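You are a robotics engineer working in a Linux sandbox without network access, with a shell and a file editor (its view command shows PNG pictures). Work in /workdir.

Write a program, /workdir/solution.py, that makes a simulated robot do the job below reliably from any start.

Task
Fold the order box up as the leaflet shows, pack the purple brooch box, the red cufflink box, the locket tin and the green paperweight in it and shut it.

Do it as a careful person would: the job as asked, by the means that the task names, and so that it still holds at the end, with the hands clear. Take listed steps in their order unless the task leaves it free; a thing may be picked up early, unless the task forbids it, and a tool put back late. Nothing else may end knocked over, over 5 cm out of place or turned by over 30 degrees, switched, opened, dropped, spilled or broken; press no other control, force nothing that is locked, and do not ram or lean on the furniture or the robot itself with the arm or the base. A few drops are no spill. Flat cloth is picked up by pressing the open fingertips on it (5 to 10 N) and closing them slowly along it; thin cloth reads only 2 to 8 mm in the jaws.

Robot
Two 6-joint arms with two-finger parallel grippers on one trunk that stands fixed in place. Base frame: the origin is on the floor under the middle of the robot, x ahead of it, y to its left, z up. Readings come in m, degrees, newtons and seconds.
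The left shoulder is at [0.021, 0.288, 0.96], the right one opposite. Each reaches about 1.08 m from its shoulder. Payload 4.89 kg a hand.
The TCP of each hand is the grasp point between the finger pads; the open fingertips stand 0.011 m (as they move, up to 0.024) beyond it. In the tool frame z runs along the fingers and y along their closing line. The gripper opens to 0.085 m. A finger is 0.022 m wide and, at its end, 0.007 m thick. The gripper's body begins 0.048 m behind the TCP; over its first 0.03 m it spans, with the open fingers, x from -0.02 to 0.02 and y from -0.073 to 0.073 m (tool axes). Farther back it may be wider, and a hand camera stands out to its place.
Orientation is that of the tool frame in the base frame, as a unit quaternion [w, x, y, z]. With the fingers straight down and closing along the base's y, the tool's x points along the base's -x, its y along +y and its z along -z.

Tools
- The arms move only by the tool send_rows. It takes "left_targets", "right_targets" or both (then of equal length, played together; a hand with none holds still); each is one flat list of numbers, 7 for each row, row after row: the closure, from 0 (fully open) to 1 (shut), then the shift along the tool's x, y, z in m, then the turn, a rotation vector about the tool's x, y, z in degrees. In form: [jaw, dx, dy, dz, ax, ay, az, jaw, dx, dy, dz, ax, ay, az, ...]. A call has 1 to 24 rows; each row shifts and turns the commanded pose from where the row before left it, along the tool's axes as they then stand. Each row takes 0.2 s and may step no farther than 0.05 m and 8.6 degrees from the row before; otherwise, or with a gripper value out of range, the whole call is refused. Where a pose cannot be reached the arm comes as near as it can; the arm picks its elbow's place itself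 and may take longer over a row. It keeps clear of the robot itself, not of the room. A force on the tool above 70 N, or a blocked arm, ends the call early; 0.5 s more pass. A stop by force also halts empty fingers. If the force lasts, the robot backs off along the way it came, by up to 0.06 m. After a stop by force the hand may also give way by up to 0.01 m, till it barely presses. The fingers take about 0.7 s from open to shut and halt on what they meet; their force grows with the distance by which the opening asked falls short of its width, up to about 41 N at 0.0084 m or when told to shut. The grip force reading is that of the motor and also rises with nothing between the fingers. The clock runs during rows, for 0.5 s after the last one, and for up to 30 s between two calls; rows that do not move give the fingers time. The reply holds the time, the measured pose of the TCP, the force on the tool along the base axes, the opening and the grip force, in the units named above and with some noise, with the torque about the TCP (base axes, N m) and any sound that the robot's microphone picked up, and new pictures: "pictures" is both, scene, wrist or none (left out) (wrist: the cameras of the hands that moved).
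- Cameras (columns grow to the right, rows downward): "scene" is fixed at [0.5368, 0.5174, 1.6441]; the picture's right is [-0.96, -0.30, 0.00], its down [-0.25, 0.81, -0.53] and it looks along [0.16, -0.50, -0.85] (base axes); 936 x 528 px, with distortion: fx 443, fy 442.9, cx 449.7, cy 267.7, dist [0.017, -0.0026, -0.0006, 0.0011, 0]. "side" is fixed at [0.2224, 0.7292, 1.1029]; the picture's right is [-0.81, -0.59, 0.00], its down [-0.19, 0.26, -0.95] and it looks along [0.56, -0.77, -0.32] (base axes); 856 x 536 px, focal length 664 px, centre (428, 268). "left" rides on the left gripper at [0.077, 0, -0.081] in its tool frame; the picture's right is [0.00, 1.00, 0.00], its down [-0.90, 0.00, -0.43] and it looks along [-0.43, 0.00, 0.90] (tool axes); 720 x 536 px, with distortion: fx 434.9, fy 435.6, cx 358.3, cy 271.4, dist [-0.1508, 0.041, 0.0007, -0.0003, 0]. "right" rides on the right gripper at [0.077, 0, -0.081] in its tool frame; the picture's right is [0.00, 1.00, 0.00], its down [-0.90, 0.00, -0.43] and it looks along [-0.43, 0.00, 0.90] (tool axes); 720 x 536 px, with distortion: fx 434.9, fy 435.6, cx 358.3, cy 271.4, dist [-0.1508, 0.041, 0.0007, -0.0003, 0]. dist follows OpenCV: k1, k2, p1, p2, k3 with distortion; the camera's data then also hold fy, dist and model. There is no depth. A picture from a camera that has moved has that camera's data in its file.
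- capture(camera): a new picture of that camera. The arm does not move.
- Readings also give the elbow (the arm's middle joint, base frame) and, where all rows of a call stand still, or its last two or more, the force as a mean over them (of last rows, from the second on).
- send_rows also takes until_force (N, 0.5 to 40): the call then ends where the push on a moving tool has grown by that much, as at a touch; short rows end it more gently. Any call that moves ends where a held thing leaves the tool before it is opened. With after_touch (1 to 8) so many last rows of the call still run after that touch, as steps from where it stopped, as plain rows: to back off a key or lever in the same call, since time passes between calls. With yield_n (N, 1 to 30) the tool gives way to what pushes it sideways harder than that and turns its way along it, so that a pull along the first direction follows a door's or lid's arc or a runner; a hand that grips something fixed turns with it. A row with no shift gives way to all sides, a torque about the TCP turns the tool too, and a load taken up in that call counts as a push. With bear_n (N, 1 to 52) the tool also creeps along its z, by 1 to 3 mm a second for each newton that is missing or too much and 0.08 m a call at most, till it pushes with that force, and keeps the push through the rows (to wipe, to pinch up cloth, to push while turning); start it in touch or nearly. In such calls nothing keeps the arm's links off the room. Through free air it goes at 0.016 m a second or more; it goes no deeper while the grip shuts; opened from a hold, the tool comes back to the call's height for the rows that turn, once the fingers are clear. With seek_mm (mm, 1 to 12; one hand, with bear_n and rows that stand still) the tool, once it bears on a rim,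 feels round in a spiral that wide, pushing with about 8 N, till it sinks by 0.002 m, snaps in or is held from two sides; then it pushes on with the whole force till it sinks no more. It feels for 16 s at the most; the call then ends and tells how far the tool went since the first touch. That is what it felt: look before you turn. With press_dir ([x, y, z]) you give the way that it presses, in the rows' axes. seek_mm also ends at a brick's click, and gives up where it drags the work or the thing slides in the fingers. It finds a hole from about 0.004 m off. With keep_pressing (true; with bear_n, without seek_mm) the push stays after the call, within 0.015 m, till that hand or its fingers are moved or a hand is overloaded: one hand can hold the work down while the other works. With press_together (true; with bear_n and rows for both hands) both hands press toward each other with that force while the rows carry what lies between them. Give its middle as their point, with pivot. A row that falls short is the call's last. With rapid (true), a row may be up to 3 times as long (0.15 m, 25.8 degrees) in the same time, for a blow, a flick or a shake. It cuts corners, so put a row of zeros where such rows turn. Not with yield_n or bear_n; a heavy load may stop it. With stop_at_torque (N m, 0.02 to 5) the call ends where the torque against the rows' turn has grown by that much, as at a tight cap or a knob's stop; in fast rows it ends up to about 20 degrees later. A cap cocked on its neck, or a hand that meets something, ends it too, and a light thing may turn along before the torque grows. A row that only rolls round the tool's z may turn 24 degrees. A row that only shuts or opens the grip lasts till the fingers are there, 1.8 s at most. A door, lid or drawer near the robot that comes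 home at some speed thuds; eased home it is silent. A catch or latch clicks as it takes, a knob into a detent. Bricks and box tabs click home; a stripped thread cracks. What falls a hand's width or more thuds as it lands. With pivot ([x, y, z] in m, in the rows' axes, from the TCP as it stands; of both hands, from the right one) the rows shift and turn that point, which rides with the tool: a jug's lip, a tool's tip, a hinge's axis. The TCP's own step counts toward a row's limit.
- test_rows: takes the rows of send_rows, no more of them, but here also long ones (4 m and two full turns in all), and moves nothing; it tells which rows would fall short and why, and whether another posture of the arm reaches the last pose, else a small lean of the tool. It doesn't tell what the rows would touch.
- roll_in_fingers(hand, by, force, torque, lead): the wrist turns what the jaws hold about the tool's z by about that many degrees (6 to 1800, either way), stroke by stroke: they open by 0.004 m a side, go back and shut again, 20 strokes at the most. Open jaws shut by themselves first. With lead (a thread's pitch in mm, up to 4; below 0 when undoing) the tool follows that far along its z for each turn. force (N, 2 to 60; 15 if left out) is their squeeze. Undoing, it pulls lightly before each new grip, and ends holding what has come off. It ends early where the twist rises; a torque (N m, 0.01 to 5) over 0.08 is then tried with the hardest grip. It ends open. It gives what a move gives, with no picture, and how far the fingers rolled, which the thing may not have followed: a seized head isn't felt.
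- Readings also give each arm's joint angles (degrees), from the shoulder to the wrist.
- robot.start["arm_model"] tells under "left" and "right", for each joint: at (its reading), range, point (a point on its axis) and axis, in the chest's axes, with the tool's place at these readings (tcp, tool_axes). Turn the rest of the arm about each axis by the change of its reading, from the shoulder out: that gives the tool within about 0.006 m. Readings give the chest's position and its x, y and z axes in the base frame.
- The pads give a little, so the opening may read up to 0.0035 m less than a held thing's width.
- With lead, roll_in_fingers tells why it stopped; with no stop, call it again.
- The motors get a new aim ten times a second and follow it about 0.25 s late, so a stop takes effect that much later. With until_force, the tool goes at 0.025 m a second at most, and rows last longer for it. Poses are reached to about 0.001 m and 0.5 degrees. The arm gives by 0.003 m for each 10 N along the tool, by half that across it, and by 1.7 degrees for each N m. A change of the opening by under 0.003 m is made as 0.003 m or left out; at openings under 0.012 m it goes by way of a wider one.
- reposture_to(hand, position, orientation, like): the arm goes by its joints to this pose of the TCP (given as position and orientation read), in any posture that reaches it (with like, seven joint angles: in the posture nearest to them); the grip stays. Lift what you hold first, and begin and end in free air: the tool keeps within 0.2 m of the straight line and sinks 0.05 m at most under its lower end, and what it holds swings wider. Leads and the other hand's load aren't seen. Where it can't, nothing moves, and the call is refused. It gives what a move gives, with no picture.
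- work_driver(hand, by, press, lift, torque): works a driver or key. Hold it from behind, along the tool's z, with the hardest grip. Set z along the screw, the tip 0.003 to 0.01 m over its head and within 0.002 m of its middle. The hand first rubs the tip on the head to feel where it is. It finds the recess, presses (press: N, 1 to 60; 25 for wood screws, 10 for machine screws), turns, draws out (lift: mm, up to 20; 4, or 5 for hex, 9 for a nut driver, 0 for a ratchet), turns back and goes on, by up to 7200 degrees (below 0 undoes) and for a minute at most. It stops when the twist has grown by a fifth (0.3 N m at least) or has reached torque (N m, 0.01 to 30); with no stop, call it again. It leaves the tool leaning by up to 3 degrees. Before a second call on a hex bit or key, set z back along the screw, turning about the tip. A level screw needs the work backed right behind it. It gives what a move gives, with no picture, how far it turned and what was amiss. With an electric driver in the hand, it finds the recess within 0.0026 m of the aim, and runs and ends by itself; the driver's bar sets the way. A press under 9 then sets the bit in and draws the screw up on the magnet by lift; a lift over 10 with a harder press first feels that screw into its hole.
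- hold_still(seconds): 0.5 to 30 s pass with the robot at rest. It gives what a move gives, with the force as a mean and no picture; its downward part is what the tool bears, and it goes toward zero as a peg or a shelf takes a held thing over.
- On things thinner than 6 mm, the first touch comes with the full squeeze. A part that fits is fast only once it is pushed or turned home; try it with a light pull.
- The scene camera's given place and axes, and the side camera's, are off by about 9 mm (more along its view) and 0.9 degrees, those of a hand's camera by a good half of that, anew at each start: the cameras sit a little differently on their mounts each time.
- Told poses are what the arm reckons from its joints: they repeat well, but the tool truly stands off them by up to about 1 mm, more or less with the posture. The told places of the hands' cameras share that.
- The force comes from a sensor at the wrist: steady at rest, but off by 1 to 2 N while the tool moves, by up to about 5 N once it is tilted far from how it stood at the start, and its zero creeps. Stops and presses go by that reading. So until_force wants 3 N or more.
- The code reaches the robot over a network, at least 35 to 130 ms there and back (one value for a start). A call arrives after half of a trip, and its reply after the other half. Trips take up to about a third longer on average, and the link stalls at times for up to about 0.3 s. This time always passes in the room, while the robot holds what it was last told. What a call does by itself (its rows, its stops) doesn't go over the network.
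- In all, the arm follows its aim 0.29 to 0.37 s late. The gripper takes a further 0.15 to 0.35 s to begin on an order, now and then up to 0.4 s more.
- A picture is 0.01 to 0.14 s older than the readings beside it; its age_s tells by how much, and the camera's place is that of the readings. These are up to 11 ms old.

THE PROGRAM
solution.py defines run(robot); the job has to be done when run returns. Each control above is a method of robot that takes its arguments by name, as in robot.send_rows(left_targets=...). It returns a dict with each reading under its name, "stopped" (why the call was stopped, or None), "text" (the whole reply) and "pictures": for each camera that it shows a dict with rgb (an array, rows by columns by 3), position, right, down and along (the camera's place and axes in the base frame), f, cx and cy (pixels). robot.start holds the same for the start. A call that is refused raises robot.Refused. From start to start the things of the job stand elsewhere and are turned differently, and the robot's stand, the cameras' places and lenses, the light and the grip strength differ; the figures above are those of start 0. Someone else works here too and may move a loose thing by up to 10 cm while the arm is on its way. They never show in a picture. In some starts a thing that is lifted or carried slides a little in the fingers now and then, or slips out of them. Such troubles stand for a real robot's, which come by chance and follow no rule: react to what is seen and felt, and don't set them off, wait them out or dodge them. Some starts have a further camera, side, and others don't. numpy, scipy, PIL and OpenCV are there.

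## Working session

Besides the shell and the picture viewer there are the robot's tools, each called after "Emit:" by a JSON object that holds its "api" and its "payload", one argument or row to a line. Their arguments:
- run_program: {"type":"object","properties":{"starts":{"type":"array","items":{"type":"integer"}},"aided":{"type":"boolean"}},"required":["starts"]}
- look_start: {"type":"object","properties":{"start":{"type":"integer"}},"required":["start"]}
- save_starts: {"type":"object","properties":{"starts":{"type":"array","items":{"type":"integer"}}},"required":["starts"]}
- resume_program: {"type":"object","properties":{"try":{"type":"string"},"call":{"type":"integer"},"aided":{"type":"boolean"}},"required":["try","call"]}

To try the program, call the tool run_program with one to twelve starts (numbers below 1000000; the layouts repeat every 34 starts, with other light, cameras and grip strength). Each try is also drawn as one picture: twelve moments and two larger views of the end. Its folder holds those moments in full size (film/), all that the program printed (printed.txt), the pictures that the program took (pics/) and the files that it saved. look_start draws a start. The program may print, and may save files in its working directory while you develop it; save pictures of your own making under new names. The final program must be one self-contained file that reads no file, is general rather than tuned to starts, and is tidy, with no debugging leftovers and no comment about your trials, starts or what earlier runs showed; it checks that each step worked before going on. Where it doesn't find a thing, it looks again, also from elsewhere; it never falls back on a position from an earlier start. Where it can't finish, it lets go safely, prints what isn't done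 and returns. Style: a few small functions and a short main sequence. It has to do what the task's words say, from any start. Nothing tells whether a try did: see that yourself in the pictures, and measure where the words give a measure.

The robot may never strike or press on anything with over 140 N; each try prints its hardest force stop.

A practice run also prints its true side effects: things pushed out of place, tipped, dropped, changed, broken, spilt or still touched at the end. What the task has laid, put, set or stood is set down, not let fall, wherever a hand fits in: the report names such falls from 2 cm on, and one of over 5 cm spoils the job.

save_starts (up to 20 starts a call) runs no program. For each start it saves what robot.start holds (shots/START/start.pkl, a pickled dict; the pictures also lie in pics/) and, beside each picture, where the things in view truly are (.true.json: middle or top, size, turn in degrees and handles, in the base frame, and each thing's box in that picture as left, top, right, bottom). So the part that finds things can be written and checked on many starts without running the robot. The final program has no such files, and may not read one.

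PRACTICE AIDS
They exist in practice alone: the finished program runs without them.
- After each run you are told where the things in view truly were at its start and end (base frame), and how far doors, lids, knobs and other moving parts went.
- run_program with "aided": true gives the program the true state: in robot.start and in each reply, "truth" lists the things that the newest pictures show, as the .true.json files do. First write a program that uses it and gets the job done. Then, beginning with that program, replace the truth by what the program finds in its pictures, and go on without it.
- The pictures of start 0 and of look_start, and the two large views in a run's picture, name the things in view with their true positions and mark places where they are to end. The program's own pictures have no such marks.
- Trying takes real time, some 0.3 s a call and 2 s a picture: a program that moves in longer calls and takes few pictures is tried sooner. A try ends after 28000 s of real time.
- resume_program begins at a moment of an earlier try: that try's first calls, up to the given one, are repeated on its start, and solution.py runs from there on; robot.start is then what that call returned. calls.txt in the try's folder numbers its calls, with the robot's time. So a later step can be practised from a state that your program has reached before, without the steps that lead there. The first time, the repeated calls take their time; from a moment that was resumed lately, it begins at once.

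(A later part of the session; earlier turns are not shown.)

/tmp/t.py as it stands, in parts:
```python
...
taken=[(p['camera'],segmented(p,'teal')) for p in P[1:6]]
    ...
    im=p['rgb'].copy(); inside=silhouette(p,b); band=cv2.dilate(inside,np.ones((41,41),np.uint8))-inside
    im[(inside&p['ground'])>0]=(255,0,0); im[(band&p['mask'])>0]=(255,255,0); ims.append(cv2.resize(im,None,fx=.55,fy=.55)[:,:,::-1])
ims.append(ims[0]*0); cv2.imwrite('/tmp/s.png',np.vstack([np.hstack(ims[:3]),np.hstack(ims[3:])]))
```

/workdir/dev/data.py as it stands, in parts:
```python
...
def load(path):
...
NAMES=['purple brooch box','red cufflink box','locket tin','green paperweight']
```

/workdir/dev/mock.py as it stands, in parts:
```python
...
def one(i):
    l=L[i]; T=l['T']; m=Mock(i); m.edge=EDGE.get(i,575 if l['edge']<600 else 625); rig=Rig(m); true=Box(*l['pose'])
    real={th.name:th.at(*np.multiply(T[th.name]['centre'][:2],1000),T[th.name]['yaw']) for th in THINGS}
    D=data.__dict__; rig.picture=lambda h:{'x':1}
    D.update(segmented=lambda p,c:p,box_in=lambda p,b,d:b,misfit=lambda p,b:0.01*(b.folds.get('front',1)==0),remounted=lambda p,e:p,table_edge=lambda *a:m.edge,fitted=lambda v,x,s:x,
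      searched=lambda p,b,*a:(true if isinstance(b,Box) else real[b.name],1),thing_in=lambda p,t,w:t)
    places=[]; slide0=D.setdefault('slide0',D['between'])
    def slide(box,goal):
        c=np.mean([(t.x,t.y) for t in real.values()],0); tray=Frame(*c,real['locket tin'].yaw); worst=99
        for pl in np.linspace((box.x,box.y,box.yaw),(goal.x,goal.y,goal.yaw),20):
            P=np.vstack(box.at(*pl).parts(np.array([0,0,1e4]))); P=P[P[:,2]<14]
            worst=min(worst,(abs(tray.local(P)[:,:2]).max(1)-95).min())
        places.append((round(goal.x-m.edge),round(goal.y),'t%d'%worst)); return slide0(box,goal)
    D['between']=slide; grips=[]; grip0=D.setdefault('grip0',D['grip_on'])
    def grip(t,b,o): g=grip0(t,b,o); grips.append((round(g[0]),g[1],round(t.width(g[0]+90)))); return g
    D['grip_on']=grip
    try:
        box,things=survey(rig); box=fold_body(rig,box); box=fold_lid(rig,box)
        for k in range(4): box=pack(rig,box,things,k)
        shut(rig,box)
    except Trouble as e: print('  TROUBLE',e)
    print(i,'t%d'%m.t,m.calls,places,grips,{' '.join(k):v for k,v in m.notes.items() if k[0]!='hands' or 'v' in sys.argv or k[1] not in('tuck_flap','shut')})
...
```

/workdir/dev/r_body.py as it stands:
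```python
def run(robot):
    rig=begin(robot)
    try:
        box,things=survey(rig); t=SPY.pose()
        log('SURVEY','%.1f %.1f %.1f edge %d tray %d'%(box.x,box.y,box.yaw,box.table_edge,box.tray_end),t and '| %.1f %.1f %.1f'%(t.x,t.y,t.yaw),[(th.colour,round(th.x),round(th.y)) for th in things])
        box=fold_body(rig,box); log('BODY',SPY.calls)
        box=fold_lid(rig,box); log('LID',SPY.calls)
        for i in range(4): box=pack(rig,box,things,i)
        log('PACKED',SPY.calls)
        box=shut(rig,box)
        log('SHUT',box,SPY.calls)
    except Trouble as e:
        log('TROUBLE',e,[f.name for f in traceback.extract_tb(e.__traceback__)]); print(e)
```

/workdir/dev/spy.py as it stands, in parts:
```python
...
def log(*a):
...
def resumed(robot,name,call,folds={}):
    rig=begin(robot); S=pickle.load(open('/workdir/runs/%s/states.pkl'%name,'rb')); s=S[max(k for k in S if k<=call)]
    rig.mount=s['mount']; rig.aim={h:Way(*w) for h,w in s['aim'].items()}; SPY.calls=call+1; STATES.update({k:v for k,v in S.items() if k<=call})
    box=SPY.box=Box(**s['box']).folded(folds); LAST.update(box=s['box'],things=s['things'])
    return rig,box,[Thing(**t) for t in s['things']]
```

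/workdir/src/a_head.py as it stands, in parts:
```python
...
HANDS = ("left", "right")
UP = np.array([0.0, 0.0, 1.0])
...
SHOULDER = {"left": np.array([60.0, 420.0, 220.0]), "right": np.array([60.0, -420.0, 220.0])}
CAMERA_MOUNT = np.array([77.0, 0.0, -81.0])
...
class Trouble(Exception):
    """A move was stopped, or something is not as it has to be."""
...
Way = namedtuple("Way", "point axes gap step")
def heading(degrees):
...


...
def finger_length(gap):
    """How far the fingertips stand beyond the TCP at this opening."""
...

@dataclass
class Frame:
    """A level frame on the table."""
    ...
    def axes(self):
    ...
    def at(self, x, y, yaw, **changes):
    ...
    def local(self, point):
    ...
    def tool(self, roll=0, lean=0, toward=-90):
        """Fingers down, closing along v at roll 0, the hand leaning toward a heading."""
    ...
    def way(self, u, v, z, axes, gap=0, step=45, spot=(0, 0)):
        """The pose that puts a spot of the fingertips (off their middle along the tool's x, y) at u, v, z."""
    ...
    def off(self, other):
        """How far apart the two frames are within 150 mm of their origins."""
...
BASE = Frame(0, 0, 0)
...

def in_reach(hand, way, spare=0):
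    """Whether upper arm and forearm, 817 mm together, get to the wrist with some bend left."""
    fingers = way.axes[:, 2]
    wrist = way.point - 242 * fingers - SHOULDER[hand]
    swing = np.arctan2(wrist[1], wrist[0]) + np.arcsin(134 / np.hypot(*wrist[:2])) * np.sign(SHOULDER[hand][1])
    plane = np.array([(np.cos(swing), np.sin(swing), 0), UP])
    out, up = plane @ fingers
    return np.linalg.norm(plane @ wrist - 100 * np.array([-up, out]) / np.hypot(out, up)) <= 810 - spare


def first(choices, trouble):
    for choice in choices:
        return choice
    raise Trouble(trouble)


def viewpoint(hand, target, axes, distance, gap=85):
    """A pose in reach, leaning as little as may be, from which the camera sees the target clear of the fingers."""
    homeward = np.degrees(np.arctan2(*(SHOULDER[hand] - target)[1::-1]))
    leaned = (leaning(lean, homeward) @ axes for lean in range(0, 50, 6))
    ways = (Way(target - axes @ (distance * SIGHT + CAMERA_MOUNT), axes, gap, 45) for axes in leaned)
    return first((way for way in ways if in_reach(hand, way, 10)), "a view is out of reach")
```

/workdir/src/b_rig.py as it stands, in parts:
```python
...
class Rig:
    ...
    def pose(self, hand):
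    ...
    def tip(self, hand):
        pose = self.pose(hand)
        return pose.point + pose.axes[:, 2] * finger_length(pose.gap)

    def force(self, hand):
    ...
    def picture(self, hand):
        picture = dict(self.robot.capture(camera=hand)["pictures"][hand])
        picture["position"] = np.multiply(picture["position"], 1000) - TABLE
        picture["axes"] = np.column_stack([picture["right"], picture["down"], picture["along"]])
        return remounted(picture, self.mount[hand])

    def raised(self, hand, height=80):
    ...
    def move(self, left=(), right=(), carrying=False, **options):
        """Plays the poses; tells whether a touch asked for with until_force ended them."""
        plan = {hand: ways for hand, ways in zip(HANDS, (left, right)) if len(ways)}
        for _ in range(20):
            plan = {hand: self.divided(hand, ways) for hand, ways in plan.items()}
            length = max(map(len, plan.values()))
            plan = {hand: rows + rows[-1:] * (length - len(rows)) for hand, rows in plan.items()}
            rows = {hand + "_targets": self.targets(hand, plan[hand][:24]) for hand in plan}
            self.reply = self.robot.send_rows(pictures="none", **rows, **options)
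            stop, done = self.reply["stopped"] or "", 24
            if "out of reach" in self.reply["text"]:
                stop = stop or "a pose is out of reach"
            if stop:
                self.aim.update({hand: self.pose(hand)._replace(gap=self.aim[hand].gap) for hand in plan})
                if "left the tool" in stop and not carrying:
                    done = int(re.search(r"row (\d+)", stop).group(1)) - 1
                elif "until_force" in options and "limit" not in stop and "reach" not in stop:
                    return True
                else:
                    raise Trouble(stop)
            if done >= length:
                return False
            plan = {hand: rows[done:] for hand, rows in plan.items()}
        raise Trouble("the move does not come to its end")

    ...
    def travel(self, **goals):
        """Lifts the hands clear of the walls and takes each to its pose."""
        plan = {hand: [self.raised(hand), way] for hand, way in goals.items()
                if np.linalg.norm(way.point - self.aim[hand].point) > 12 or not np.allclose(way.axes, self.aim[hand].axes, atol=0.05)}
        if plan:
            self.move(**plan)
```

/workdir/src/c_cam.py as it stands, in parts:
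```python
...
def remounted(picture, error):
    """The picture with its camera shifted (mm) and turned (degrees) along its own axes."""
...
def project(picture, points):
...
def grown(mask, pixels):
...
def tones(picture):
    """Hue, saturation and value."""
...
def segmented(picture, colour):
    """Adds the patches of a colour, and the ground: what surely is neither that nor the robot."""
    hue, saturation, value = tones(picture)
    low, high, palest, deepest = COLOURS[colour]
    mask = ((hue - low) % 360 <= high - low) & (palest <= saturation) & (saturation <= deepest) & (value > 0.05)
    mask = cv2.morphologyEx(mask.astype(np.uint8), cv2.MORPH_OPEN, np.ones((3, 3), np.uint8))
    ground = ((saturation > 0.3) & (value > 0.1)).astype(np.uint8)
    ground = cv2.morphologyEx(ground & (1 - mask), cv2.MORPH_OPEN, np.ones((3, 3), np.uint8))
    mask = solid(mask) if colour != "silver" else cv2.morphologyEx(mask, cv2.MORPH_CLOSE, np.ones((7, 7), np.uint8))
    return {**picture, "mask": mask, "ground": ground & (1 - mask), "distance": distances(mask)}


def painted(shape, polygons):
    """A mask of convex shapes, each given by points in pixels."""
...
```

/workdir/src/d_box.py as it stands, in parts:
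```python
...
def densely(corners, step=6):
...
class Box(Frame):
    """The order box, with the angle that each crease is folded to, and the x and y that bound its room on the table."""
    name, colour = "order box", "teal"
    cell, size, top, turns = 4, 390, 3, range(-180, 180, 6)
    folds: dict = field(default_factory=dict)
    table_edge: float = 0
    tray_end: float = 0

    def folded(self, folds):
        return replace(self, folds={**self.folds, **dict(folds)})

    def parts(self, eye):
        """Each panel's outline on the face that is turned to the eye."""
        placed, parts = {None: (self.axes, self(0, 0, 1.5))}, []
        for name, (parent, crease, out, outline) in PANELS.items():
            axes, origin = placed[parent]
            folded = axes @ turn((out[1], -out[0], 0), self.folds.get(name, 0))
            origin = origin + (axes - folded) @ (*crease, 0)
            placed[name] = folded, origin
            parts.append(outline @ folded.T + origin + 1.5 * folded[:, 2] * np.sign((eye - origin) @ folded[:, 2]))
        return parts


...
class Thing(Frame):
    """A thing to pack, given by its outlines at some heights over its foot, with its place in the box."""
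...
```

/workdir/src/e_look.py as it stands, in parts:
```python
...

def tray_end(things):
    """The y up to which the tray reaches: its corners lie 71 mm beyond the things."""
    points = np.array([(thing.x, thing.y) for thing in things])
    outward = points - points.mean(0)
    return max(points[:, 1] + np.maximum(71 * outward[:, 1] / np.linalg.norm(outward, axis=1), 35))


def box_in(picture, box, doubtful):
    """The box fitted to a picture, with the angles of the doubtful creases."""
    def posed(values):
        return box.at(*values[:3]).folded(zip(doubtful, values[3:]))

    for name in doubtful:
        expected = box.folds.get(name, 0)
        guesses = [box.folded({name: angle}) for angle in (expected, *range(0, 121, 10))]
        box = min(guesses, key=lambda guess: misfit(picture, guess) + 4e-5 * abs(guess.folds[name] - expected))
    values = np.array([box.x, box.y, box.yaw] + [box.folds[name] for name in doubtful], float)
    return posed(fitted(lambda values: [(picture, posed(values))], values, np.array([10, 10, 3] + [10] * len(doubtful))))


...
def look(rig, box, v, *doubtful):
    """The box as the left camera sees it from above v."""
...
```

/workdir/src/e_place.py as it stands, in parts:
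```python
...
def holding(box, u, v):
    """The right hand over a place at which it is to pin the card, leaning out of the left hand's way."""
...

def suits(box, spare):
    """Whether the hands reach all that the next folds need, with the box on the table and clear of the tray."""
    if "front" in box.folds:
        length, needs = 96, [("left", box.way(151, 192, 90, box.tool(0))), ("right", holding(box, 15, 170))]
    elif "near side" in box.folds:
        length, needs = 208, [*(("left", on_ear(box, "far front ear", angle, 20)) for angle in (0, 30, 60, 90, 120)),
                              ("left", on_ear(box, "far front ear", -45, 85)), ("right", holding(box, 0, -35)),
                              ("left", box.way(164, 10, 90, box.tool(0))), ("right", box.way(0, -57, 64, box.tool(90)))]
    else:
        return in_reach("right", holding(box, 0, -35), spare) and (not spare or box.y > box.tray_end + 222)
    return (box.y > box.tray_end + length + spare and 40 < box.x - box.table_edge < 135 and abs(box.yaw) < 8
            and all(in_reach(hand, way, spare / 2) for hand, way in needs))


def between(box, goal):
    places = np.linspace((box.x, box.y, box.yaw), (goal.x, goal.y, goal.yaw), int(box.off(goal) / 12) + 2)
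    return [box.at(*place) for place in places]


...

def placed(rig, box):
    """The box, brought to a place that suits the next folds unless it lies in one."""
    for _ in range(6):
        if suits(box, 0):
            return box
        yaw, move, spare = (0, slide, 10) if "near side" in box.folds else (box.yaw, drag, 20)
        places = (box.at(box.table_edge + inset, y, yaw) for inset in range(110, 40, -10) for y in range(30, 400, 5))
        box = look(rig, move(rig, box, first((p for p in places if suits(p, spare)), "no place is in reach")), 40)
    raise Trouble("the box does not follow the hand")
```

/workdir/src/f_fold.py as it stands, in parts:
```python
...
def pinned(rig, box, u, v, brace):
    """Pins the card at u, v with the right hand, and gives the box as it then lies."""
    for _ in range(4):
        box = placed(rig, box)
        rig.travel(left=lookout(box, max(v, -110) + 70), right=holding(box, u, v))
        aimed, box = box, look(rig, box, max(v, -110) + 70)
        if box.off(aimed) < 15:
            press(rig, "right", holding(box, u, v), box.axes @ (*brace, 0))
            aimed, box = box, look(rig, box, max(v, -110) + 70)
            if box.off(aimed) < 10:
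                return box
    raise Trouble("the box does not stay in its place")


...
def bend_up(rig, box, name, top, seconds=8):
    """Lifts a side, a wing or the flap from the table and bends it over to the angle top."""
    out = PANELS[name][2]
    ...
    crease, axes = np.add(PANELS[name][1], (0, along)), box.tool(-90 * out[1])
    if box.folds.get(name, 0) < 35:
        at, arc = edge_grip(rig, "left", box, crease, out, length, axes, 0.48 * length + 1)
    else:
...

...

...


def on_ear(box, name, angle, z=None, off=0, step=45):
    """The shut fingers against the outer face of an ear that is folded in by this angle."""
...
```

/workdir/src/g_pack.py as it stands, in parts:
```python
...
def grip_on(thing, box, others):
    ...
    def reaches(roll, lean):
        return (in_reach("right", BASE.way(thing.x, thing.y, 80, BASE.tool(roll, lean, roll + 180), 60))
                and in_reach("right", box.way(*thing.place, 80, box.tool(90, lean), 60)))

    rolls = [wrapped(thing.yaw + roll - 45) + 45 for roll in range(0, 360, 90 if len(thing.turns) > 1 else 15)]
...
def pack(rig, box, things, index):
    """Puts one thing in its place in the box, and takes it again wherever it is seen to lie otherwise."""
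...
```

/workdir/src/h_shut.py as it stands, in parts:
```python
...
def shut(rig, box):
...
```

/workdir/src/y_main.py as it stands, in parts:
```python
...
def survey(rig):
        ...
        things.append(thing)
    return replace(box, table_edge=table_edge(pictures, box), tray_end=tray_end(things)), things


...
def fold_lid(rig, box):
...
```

View /tmp/s.png

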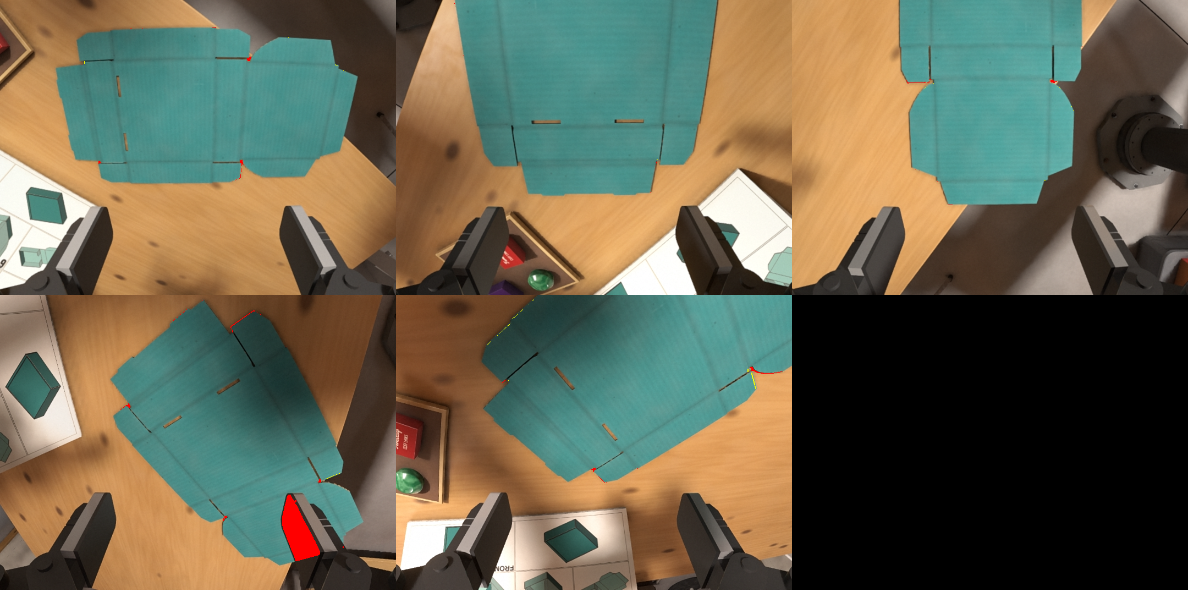

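```bash
cd /workdir && python3 - <<'E'
p='src/b_rig.py'; s=open(p).read()
s=s.replace('''        return remounted(picture, self.mount[hand])
''','''        point, axes, gap, _ = self.pose(hand)
        finger = np.array([(x, gap / 2 + y, z) for x in (-15, 15) for y, z in ((-5, -25), (-5, 28), (14, 28), (40, -25))])
        picture["fingers"] = [point + finger * (1, s, 1) @ axes.T for s in (-1, 1)]
        return remounted(picture, self.mount[hand])
''')
s=s.replace('''            if stop:
                self.aim.update({hand: self.pose(hand)._replace(gap=self.aim[hand].gap) for hand in plan})
''','''            if stop:  # it resets what both hands were told, also a hand's push on the card
                plan = {hand: plan.get(hand, [self.aim[hand]] * length) for hand in HANDS}
                self.aim = {hand: self.pose(hand)._replace(gap=self.aim[hand].gap) for hand in HANDS}
''')
open(p,'w').write(s)
p='src/c_cam.py'; s=open(p).read()
s=s.replace('''    ground = ((saturation > 0.3) & (value > 0.1)).astype(np.uint8)
''','''    fingers = painted(mask.shape, [project(picture, finger) for finger in picture["fingers"]])
    ground = ((saturation > 0.3) & (value > 0.1) & (fingers == 0)).astype(np.uint8)
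''')
open(p,'w').write(s)
p='dev/data.py'; s=open(p).read()
s=s.replace('''    return p
''','''    A=np.column_stack([-0.9*p['axes'][:,1]-0.43*p['axes'][:,2],p['axes'][:,0],-0.43*p['axes'][:,1]+0.9*p['axes'][:,2]]); o=p['position']-A@CAMERA_MOUNT; gap=85
    finger = np.array([(x, gap / 2 + y, z) for x in (-15, 15) for y, z in ((-5, -25), (-5, 28), (14, 28), (40, -25))])
    p['fingers']=[o+finger*(1,s,1)@A.T for s in(-1,1)] if p['camera'] in HANDS else []
    return p
''',1)
open(p,'w').write(s)
p='/tmp/t.py'; s=open(p).read()
s=s.replace("im[(band&p['mask'])>0]=(255,255,0);","im[(band&p['mask'])>0]=(255,255,0); F=painted(inside.shape,[project(p,f) for f in p['fingers']]); im[(grown(F,2)-F)>0]=(0,255,0);")
s+="\np=taken[3][1]; print([np.median(t[400:470,530:560]) for t in tones(p)])"
open(p,'w').write(s)
E
python3 /tmp/t.py | tail -2
```

```text
[798.67 183.87  36.41  -0.16  -5.    -0.09  -0.02   0.34   0.19   0.58  -0.33  -3.56  -0.12  -0.28  -0.2 ] [np.float64(0.0015), np.float64(0.0005), np.float64(0.0016), np.float64(0.0021), np.float64(0.0024)]
[np.float32(26.025757), np.float32(0.39830065), np.float32(0.18727168)]
```

View /tmp/s.png

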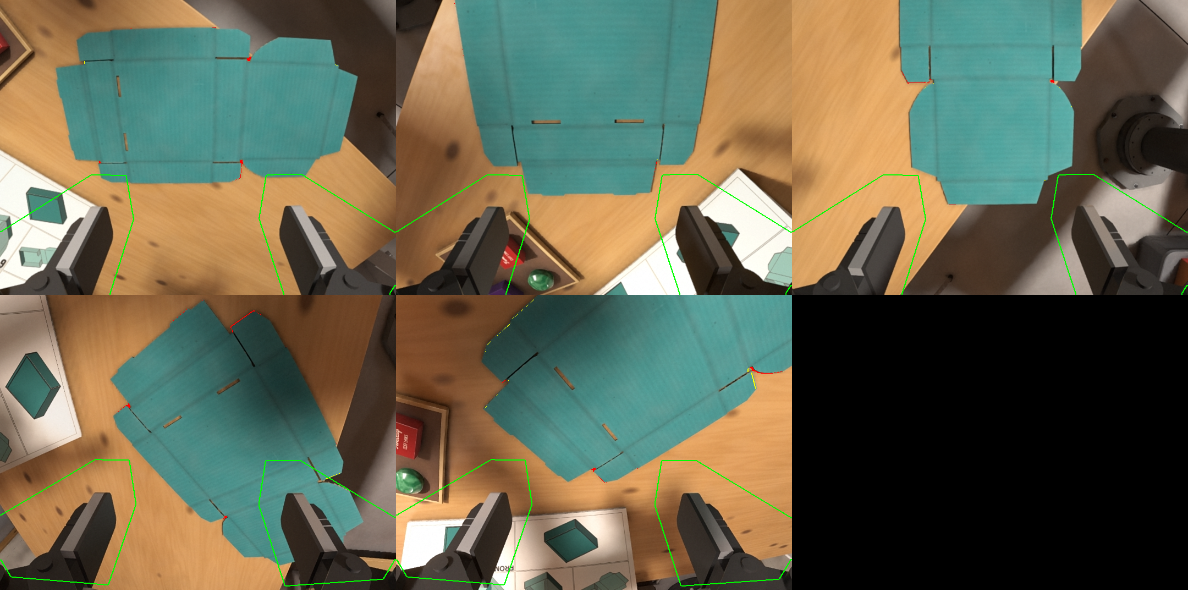

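```bash
cd /workdir && python3 - <<'E'
p='src/b_rig.py'; s=open(p).read()
old=s[s.index('        point, axes, gap, _ = self.pose(hand)\n        finger'):s.index('        return remounted(picture')]
s=s.replace(old,'''        picture["hands"] = [part for side in HANDS for part in hand_shape(self.pose(side))[:2 + (side != hand)]]
''')
s=s.replace('''        if plan:
            self.move(**plan)
''','''        if plan:
            self.move(**plan)
''')
open(p,'w').write(s)
p='src/c_cam.py'; s=open(p).read()
s=s.replace('''    fingers = painted(mask.shape, [project(picture, finger) for finger in picture["fingers"]])
''','''    hands = painted(mask.shape, [project(picture, part) for part in picture["hands"]])
''').replace("(fingers == 0)","(hands == 0)")
open(p,'w').write(s)
p='src/a_head.py'; s=open(p).read()
s=s.replace('''@dataclass
class Frame:''','''def hand_shape(way):
    """The corners of convex shapes round the two fingers and the gripper's body."""
    tip = finger_length(way.gap) + 5
    finger = np.array([(x, way.gap / 2 + y, z) for x in (-15, 15) for y, z in ((-5, -50), (-5, tip), (14, tip), (40, -25))])
    body = np.array([(x, y, z) for x in (-35, 35) for y in (-50, 50) for z in (-50, -200)])
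    return [way.point + part @ way.axes.T for part in (finger, finger * (1, -1, 1), body)]


@dataclass
class Frame:''')
old=s[s.index('def in_reach('):s.index('def first(')]
new='''def reach(hand, way):
    """By how much upper arm and forearm, 817 mm together, get to the wrist with some bend left."""
    fingers = way.axes[:, 2]
    wrist = way.point - 242 * fingers - SHOULDER[hand]
    swing = np.arctan2(wrist[1], wrist[0]) + np.arcsin(134 / np.hypot(*wrist[:2])) * np.sign(SHOULDER[hand][1])
    plane = np.array([(np.cos(swing), np.sin(swing), 0), UP])
    out, up = plane @ fingers
    return 810 - np.linalg.norm(plane @ wrist - 100 * np.array([-up, out]) / np.hypot(out, up))


'''
s=s.replace(old,new).replace("if in_reach(hand, way, 10))","if reach(hand, way) > 10)")
open(p,'w').write(s)
p='src/g_pack.py'; s=open(p).read()
s=s.replace('''        return (in_reach("right", BASE.way(thing.x, thing.y, 80, BASE.tool(roll, lean, roll + 180), 60))
                and in_reach("right", box.way(*thing.place, 80, box.tool(90, lean), 60)))
''','''        return min(reach("right", BASE.way(thing.x, thing.y, 80, BASE.tool(roll, lean, roll + 180), 60)),
                   reach("right", box.way(*thing.place, 80, box.tool(90, lean), 60))) > 0
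''')
open(p,'w').write(s)
p='dev/data.py'; s=open(p).read()
s=s[:s.index("    finger = np.array")]+"    p['hands']=hand_shape(Way(o,A,85,0))[:2] if p['camera'] in HANDS else []\n"+s[s.index("    return p\n"):]
open(p,'w').write(s)
E
python3 - <<'E'
import sys; sys.path.insert(0,'/workdir/dev')
from data import *
L=pickle.load(open('/workdir/dev/layouts.pkl','rb'))
T=L[22]['T']; print({k:(v['centre'],v.get('size'),v['yaw']) for k,v in T.items() if 'board' in k or 'tin' in k or 'green' in k or 'purple' in k or 'red' in k})
for i in (0,1,2,3,5):
    T=L[i]['T']; b=[v for k,v in T.items() if 'board' in k]
    if b:
        F=Frame(*np.multiply(b[0]['centre'][:2],1000),b[0]['yaw']); print(i,b[0].get('size'),[F.local(np.multiply(T[n]['centre'],1000))[:2].round() for n in NAMES])
E
```

```text
{'purple brooch box': ([0.773, 0.024, 0.762], [0.052, 0.052, 0.02], -2.0), 'red cufflink box': ([0.852, -0.075, 0.762], [0.054, 0.04, 0.02], -12.0), 'locket tin': ([0.862, 0.014, 0.761], [0.049, 0.049, 0.019], -6.0), 'green paperweight': ([0.763, -0.065, 0.762], [0.046, 0.046, 0.021], -6.0), 'brown project board': ([0.813, -0.026, 0.746], [0.19, 0.19, 0.012], -6.0)}
1 [0.19, 0.19, 0.012] [array([-45.,  45.]), array([ 45., -45.]), array([46., 44.]), array([-45., -45.])]
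3 [0.19, 0.19, 0.012] [array([-45.,  45.]), array([ 45., -45.]), array([45., 45.]), array([-45., -45.])]
5 [0.19, 0.19, 0.012] [array([-45.,  45.]), array([ 45., -45.]), array([45., 45.]), array([-45., -45.])]
```

```bash
cd /workdir && python3 - <<'E'
p='src/e_place.py'; s=open(p).read()
old=s[s.index('def suits('):s.index('def between(')]
new='''def slack(box):
    """The least margin that the next folds have: in the hands' reach, from the tray and on the table."""
    inset = box.x - box.table_edge
    margins = [inset - 40, 135 - inset, 3 * (8 - abs(box.yaw))]
    if "front" in box.folds:
        lengths, left, right = [96] * 4, [box.way(151, 192, 90, box.tool(0))], [holding(box, 15, 170)]
    elif "near side" in box.folds:
        lengths, right = [222, 194, 194, 145], [holding(box, 0, -35), box.way(0, -57, 64, box.tool(90))]
        left = [box.way(164, 10, 90, box.tool(0)), on_ear(box, "far front ear", -45, 85), on_ear(box, "far front ear", 30, 20)]
    else:
        lengths, margins, left, right = [185, 185, 185, 135], [], [], [holding(box, 0, -35)]
    u, v, _ = box.local(box.tray).T
    margins.append(min(-v - np.interp(abs(u), (25, 45, 100, 150, 200), lengths + [-200])))
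    return min(margins + [reach("left", way) for way in left] + [reach("right", way) for way in right])


'''
s=s.replace(old,new)
old=s[s.index('def placed('):]
new='''def placed(rig, box):
    """The box, brought to a place that suits the next folds unless it lies in one."""
    yaw, move, spare = (0, slide, 8) if "near side" in box.folds else (box.yaw, drag, 25)
    for _ in range(6):
        if slack(box) >= 0:
            return box
        places = (box.at(box.table_edge + inset, y, yaw) for inset in range(110, 30, -10) for y in range(30, 400, 5))
        goal = max(places, key=lambda place: min(slack(place), spare))
        if slack(box) > slack(goal) - 5:
            return box
        box = look(rig, move(rig, box, goal), 40)
    raise Trouble("the box does not follow the hand")


'''
s=s.replace(old,new); open(p,'w').write(s)
p='src/e_look.py'; s=open(p).read()
old=s[s.index('def tray_end('):s.index('def box_in(')]
new='''def tray_rim(things):
    """The outline of the tray, whose corners lie 71 mm beyond the things."""
    points = np.array([(thing.x, thing.y) for thing in things])
    bearings = np.degrees(np.arctan2(*(points - points.mean(0)).T[::-1]))
    return densely((points + 71 * heading(bearings).T)[np.argsort(bearings)])


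'''
s=s.replace(old,new); open(p,'w').write(s)
p='src/y_main.py'; s=open(p).read(); s=s.replace('tray_end=tray_end(things)','tray=tray_rim(things)'); open(p,'w').write(s)
p='src/d_box.py'; s=open(p).read()
s=s.replace('    tray_end: float = 0\n','    tray: np.ndarray = None\n').replace("and the x and y that bound its room on the table.","and the table's edge and the tray beside it.")
open(p,'w').write(s)
p='src/f_fold.py'; s=open(p).read()
s=s.replace('box.folds.get(name, 0) < 35','box.folds.get(name, 0) < 55')
s=s.replace('            if box.off(aimed) < 10:','            if box.off(aimed) < 10 and rig.force("right")[2] > 15:')
open(p,'w').write(s)
p='dev/r_body.py'; s=open(p).read(); s=s.replace('box.tray_end','box.tray[:,1].max()'); open(p,'w').write(s)
p='dev/mock.py'; s=open(p).read(); s=s.replace("table_edge=lambda *a:m.edge","table_edge=lambda *a:m.edge+7")
s=s.replace("'t%d'%worst))","'t%d'%worst,round(D['slack'](goal))))"); open(p,'w').write(s)
E
python3 dev/mock.py 2>&1 | sed "s/'hands bend_in': (8, 8, 4)//" | cut -c1-220
```

```text
0 t604 212 [(117, 220, 't21', 9), (117, 30, 't54', 24)] [(71, 0, 52), (-29, 0, 40), (67, 0, 49), (67, 0, 46)] {}
1 t587 206 [(117, 130, 't19', 11)] [(113, 0, 52), (103, 0, 40), (64, 0, 49), (64, 0, 46)] {}
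2 t617 215 [(117, 130, 't14', 27), (117, 220, 't16', 9), (117, 40, 't15', 10)] [(72, 0, 52), (-28, 0, 40), (68, 0, 49), (68, 6, 46)] {'hands edge_grip': (14, 7, 9), 'hands bend_up': (14, 7, 9), , 'leaflet right pick': -3
3 t602 212 [(117, 220, 't34', 9), (117, 60, 't28', 9)] [(106, 0, 52), (6, 0, 40), (72, 0, 49), (72, 0, 46)] {}
4 t588 206 [(117, 155, 't6', 8)] [(48, 0, 52), (38, 0, 40), (74, 0, 49), (74, 0, 46)] {}
5 t611 215 [(117, 150, 't14', 26), (117, 220, 't15', 9), (117, 40, 't14', 9)] [(58, 0, 52), (138, 0, 40), (69, 0, 49), (69, 0, 46)] {}
6 t601 212 [(117, 220, 't62', 9), (117, 50, 't16', 11)] [(62, 0, 52), (52, 0, 40), (73, 0, 49), (73, 0, 46)] {}
7 t601 212 [(117, 220, 't68', 9), (117, 30, 't21', 9)] [(98, 6, 52), (88, 0, 40), (64, 0, 49), (64, 0, 46)] {}
8 t611 215 [(117, 190, 't20', 28), (117, 220, 't24', 9), (117, 90, 't13', 9)] [(27, 0, 52), (17, 0, 40), (68, 0, 49), (68, 0, 46)] {}
9 t588 206 [(117, 165, 't28', 8)] [(99, 0, 52), (89, 0, 40), (65, 0, 49), (65, 0, 46)] {}
10 t585 206 [(117, 120, 't25', 8)] [(96, 0, 52), (86, 0, 40), (77, 0, 49), (77, 0, 46)] {}
11 t590 206 [(117, 110, 't46', 9)] [(50, 0, 52), (40, 0, 40), (76, 0, 49), (76, 0, 46)] {}
12 t589 206 [(117, 135, 't10', 10)] [(44, 0, 52), (34, 0, 40), (70, 0, 49), (70, 0, 46)] {}
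13 t601 212 [(117, 220, 't22', 9), (117, 65, 't37', 12)] [(26, 0, 52), (106, 0, 40), (67, 0, 49), (67, 0, 46)] {}
14 t600 212 [(117, 190, 't39', 13), (117, 60, 't16', 9)] [(90, 0, 52), (80, 0, 40), (71, 0, 49), (71, 0, 46)] {}
15 t588 206 [(117, 110, 't33', 9)] [(105, 0, 52), (95, 0, 40), (71, 0, 49), (71, 0, 46)] {}
16 t600 212 [(117, 250, 't37', 9), (117, 130, 't21', 13)] [(95, 0, 52), (85, 0, 40), (76, 0, 49), (76, 0, 46)] {}
17 t604 212 [(117, 220, 't88', 9), (117, 30, 't99', 24)] [(38, 0, 52), (28, 0, 40), (64, 0, 49), (64, 0, 46)] {}
18 t614 216 [(117, 200, 't25', 29), (117, 220, 't45', 9), (117, 90, 't16', 12)] [(113, 0, 52), (103, 0, 40), (64, 0, 49), (64, 0, 46)] {}
19 t603 212 [(117, 220, 't42', 9), (117, 30, 't99', 24)] [(94, 0, 52), (84, 0, 40), (75, 0, 49), (75, 0, 46)] {}
20 t589 206 [(117, 120, 't19', 10)] [(113, 0, 52), (13, 0, 40), (64, 0, 49), (64, 0, 46)] {}
21 t603 212 [(117, 230, 't33', 9), (117, 105, 't16', 12)] [(69, 0, 52), (-31, 0, 40), (65, 0, 49), (65, 0, 46)] {}
22 t615 215 [(117, 310, 't22', 30), (57, 285, 't12', 10), (57, 185, 't16', 8)] [(88, 0, 52), (-12, 0, 40), (69, 6, 49), (69, 6, 46)] {}
23 t606 212 [(117, 220, 't99', 9), (117, 30, 't99', 24)] [(101, 0, 52), (1, 0, 40), (67, 0, 49), (67, 0, 46)] {, 'leaflet right pick': -3}
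24 t605 212 [(117, 220, 't68', 9), (117, 30, 't99', 24)] [(65, 0, 52), (-35, 0, 40), (76, 0, 49), (76, 0, 46)] {}
25 t603 212 [(117, 220, 't25', 9), (117, 30, 't60', 24)] [(110, 0, 52), (100, 0, 40), (76, 0, 49), (76, 0, 46)] {}
26 t588 206 [(117, 110, 't4', 9)] [(35, 0, 52), (115, 0, 40), (76, 0, 49), (76, 0, 46)] {}
27 t590 206 [(117, 135, 't31', 9)] [(61, 0, 52), (-39, 0, 40), (72, 0, 49), (72, 0, 46)] {}
28 t591 206 [(117, 110, 't44', 9)] [(111, 0, 52), (101, 0, 40), (77, 0, 49), (77, 0, 46)] {}
29 t590 206 [(117, 170, 't36', 12)] [(79, 0, 52), (-21, 0, 40), (75, 0, 49), (75, 6, 46)] {}
30 t600 212 [(117, 220, 't18', 9), (117, 80, 't18', 13)] [(78, 0, 52), (68, 0, 40), (74, 0, 49), (74, 0, 46)] {}
31 t614 215 [(117, 150, 't19', 27), (117, 220, 't33', 9), (117, 90, 't37', 9)] [(37, 0, 52), (27, 0, 40), (63, 0, 49), (63, 0, 46)] {}
32 t601 212 [(117, 220, 't27', 9), (117, 30, 't16', 12)] [(39, 0, 52), (29, 0, 40), (65, 0, 49), (65, 0, 46)] {}
33 t589 206 [(117, 165, 't8', 11)] [(48, 0, 52), (38, 0, 40), (74, 0, 49), (74, 0, 46)] {}
```

```bash
cd /workdir && python3 - <<'E'
p='dev/spy.py'; s=open(p).read()
s=s.replace("rig.aim={h:Way(*w) for h,w in s['aim'].items()};","rig.aim.update({h:Way(*w) for h,w in s['aim'].items() if np.linalg.norm(rig.force(h))>8 or np.linalg.norm(w[0]-rig.aim[h].point)<4});")
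s=s.replace("    box=SPY.box=Box(**s['box'])","    s['box'].pop('tray_end',0); s['box'].setdefault('tray',tray_rim([Thing(**t) for t in s['things']]))\n    box=SPY.box=Box(**s['box'])")
open(p,'w').write(s)
E
cat > dev/r_x.py <<'E'
def run(robot):
    rig,box,things=resumed(robot,'039_start45',128)
    try:
        box=fold_lid(rig,box); log('LID',SPY.calls)
        for i in range(4): box=pack(rig,box,things,i)
        log('PACKED',SPY.calls)
        box=shut(rig,box)
        log('SHUT',box.folds,SPY.calls)
    except Trouble as e:
        log('TROUBLE',e,[f.name for f in traceback.extract_tb(e.__traceback__)]); print(e)
E
dev/mk r_x.py; sed -n 127,129p runs/039_start45/calls.txt
```

```text
127 334.1 s send_rows
128 334.1 s capture
129 337.5 s send_rows
```

Emit:
{"api": "resume_program", "payload": {
  "try": "039_start45",
  "call": 128,
  "aided": true
}}

```text
start 45: the program ran to its end; ended at 611 s after 125 calls; force stops 0; side effects: none; picture: runs/040_start45/film.png
truly, at the start (base frame, m): order box middle [0.754, 0.038, 0.741], turned -7.0 degrees; purple brooch box middle [0.681, -0.35, 0.762], turned 50.0 degrees; order box inside top [0.754, 0.04, 0.743], turned -7.0 degrees; red cufflink box middle [0.808, -0.348, 0.762], turned 40.0 degrees; locket tin middle [0.743, -0.285, 0.761], turned 46.0 degrees; green paperweight middle [0.745, -0.412, 0.762], turned 46.0 degrees; order box left side middle [0.635, 0.052, 0.741], turned to 0.0 degrees (shut 90.0, open 0.0); order box left back ear middle [0.649, 0.162, 0.741], turned to 0.0 degrees (shut 90.0, open 0.0); order box left front ear middle [0.622, -0.059, 0.741], turned to -0.0 degrees (shut 90.0, open 0.0); brown project board middle [0.744, -0.349, 0.746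], turned 46.0 degrees; order box left lid wing middle [0.672, 0.27, 0.741], turned to 0.0 degrees (shut 90.0, open 0.0); order box back wall middle [0.767, 0.149, 0.741], turned to -0.0 degrees (shut 90.0, open 0.0); order box front wall middle [0.741, -0.072, 0.741], turned to -0.0 degrees (shut 90.0, open 0.0); order box lid middle [0.779, 0.254, 0.741], turned to 0.0 degrees (shut 90.0, open 0.0); order box wall top middle [0.737, -0.1, 0.741], turned to -0.0 degrees (shut 90.0, open 0.0); order box inner wall middle [0.734, -0.127, 0.741], turned to -0.0 degrees (shut 90.0, open 0.0)
truly, at the end (base frame, m): order box middle [0.694, 0.127, 0.741], turned 0.0 degrees; purple brooch box middle [0.664, 0.167, 0.753], turned 90.0 degrees; order box inside top [0.694, 0.128, 0.743], turned 0.0 degrees; red cufflink box middle [0.808, -0.348, 0.762], turned 40.0 degrees; locket tin middle [0.743, -0.285, 0.761], turned 46.0 degrees; green paperweight middle [0.745, -0.412, 0.762], turned 46.0 degrees; order box lid flap middle [0.695, 0.376, 0.898], turned to 50.5 degrees (shut 90.0, open 0.0); order box wall top middle [0.694, 0.043, 0.791], turned to 84.6 degrees (shut 90.0, open 0.0); order box front wall middle [0.694, 0.04, 0.766], turned to 89.4 degrees (shut 90.0, open 0.0); order box inner wall middle [0.694, 0.047, 0.767], turned to 94.5 degrees (shut 90.0, open 0.0); order box left front ear middle [0.629, 0.043, 0.765], turned to 89.6 degrees (shut 90.0, open 0.0); order box right front ear middle [0.759, 0.043, 0.765], turned to 89.6 degrees (shut 90.0, open 0.0); order box lid middle [0.695, 0.313, 0.826], turned to -0.3 degrees (shut 90.0, open 0.0); order box right lid wing middle [0.782, 0.304, 0.842], turned to 97.7 degrees (shut 90.0, open 0.0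); order box left lid wing middle [0.608, 0.304, 0.842], turned to 98.2 degrees (shut 90.0, open 0.0); order box left side middle [0.6, 0.127, 0.766], turned to 91.4 degrees (shut 90.0, open 0.0)
truly, parts that move: order box left side turns from 90 (shut) to 0 (open) degrees: 0 at the start, 0 to 156.9 on the way, 91.4 at the end; order box left back ear turns from 90 (shut) to 0 (open) degrees: 0 at the start, -65.9 to 161.7 on the way, 91.2 at the end; order box left front ear turns from 90 (shut) to 0 (open) degrees: -0 at the start, -65.9 to 159.6 on the way, 89.6 at the end; order box left lid wing turns from 90 (shut) to 0 (open) degrees: 0 at the start, -0.2 to 164.9 on the way, 98.2 at the end; order box back wall turns from 90 (shut) to 0 (open) degrees: -0 at the start, -0.2 to 90.6 on the way, 40.2 at the end; order box front wall turns from 90 (shut) to 0 (open) degrees: -0 at the start, -0.4 to 90.5 on the way, 89.4 at the end; order box lid turns from 90 (shut) to 0 (open) degrees: 0 at the start, -0.3 to 13.2 on the way, -0.3 at the end; order box wall top turns from 90 (shut) to 0 (open) degrees: -0 at the start, -0.4 to 97.1 on the way, 84.6 at the end
the purple brooch box does not get into the box
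```

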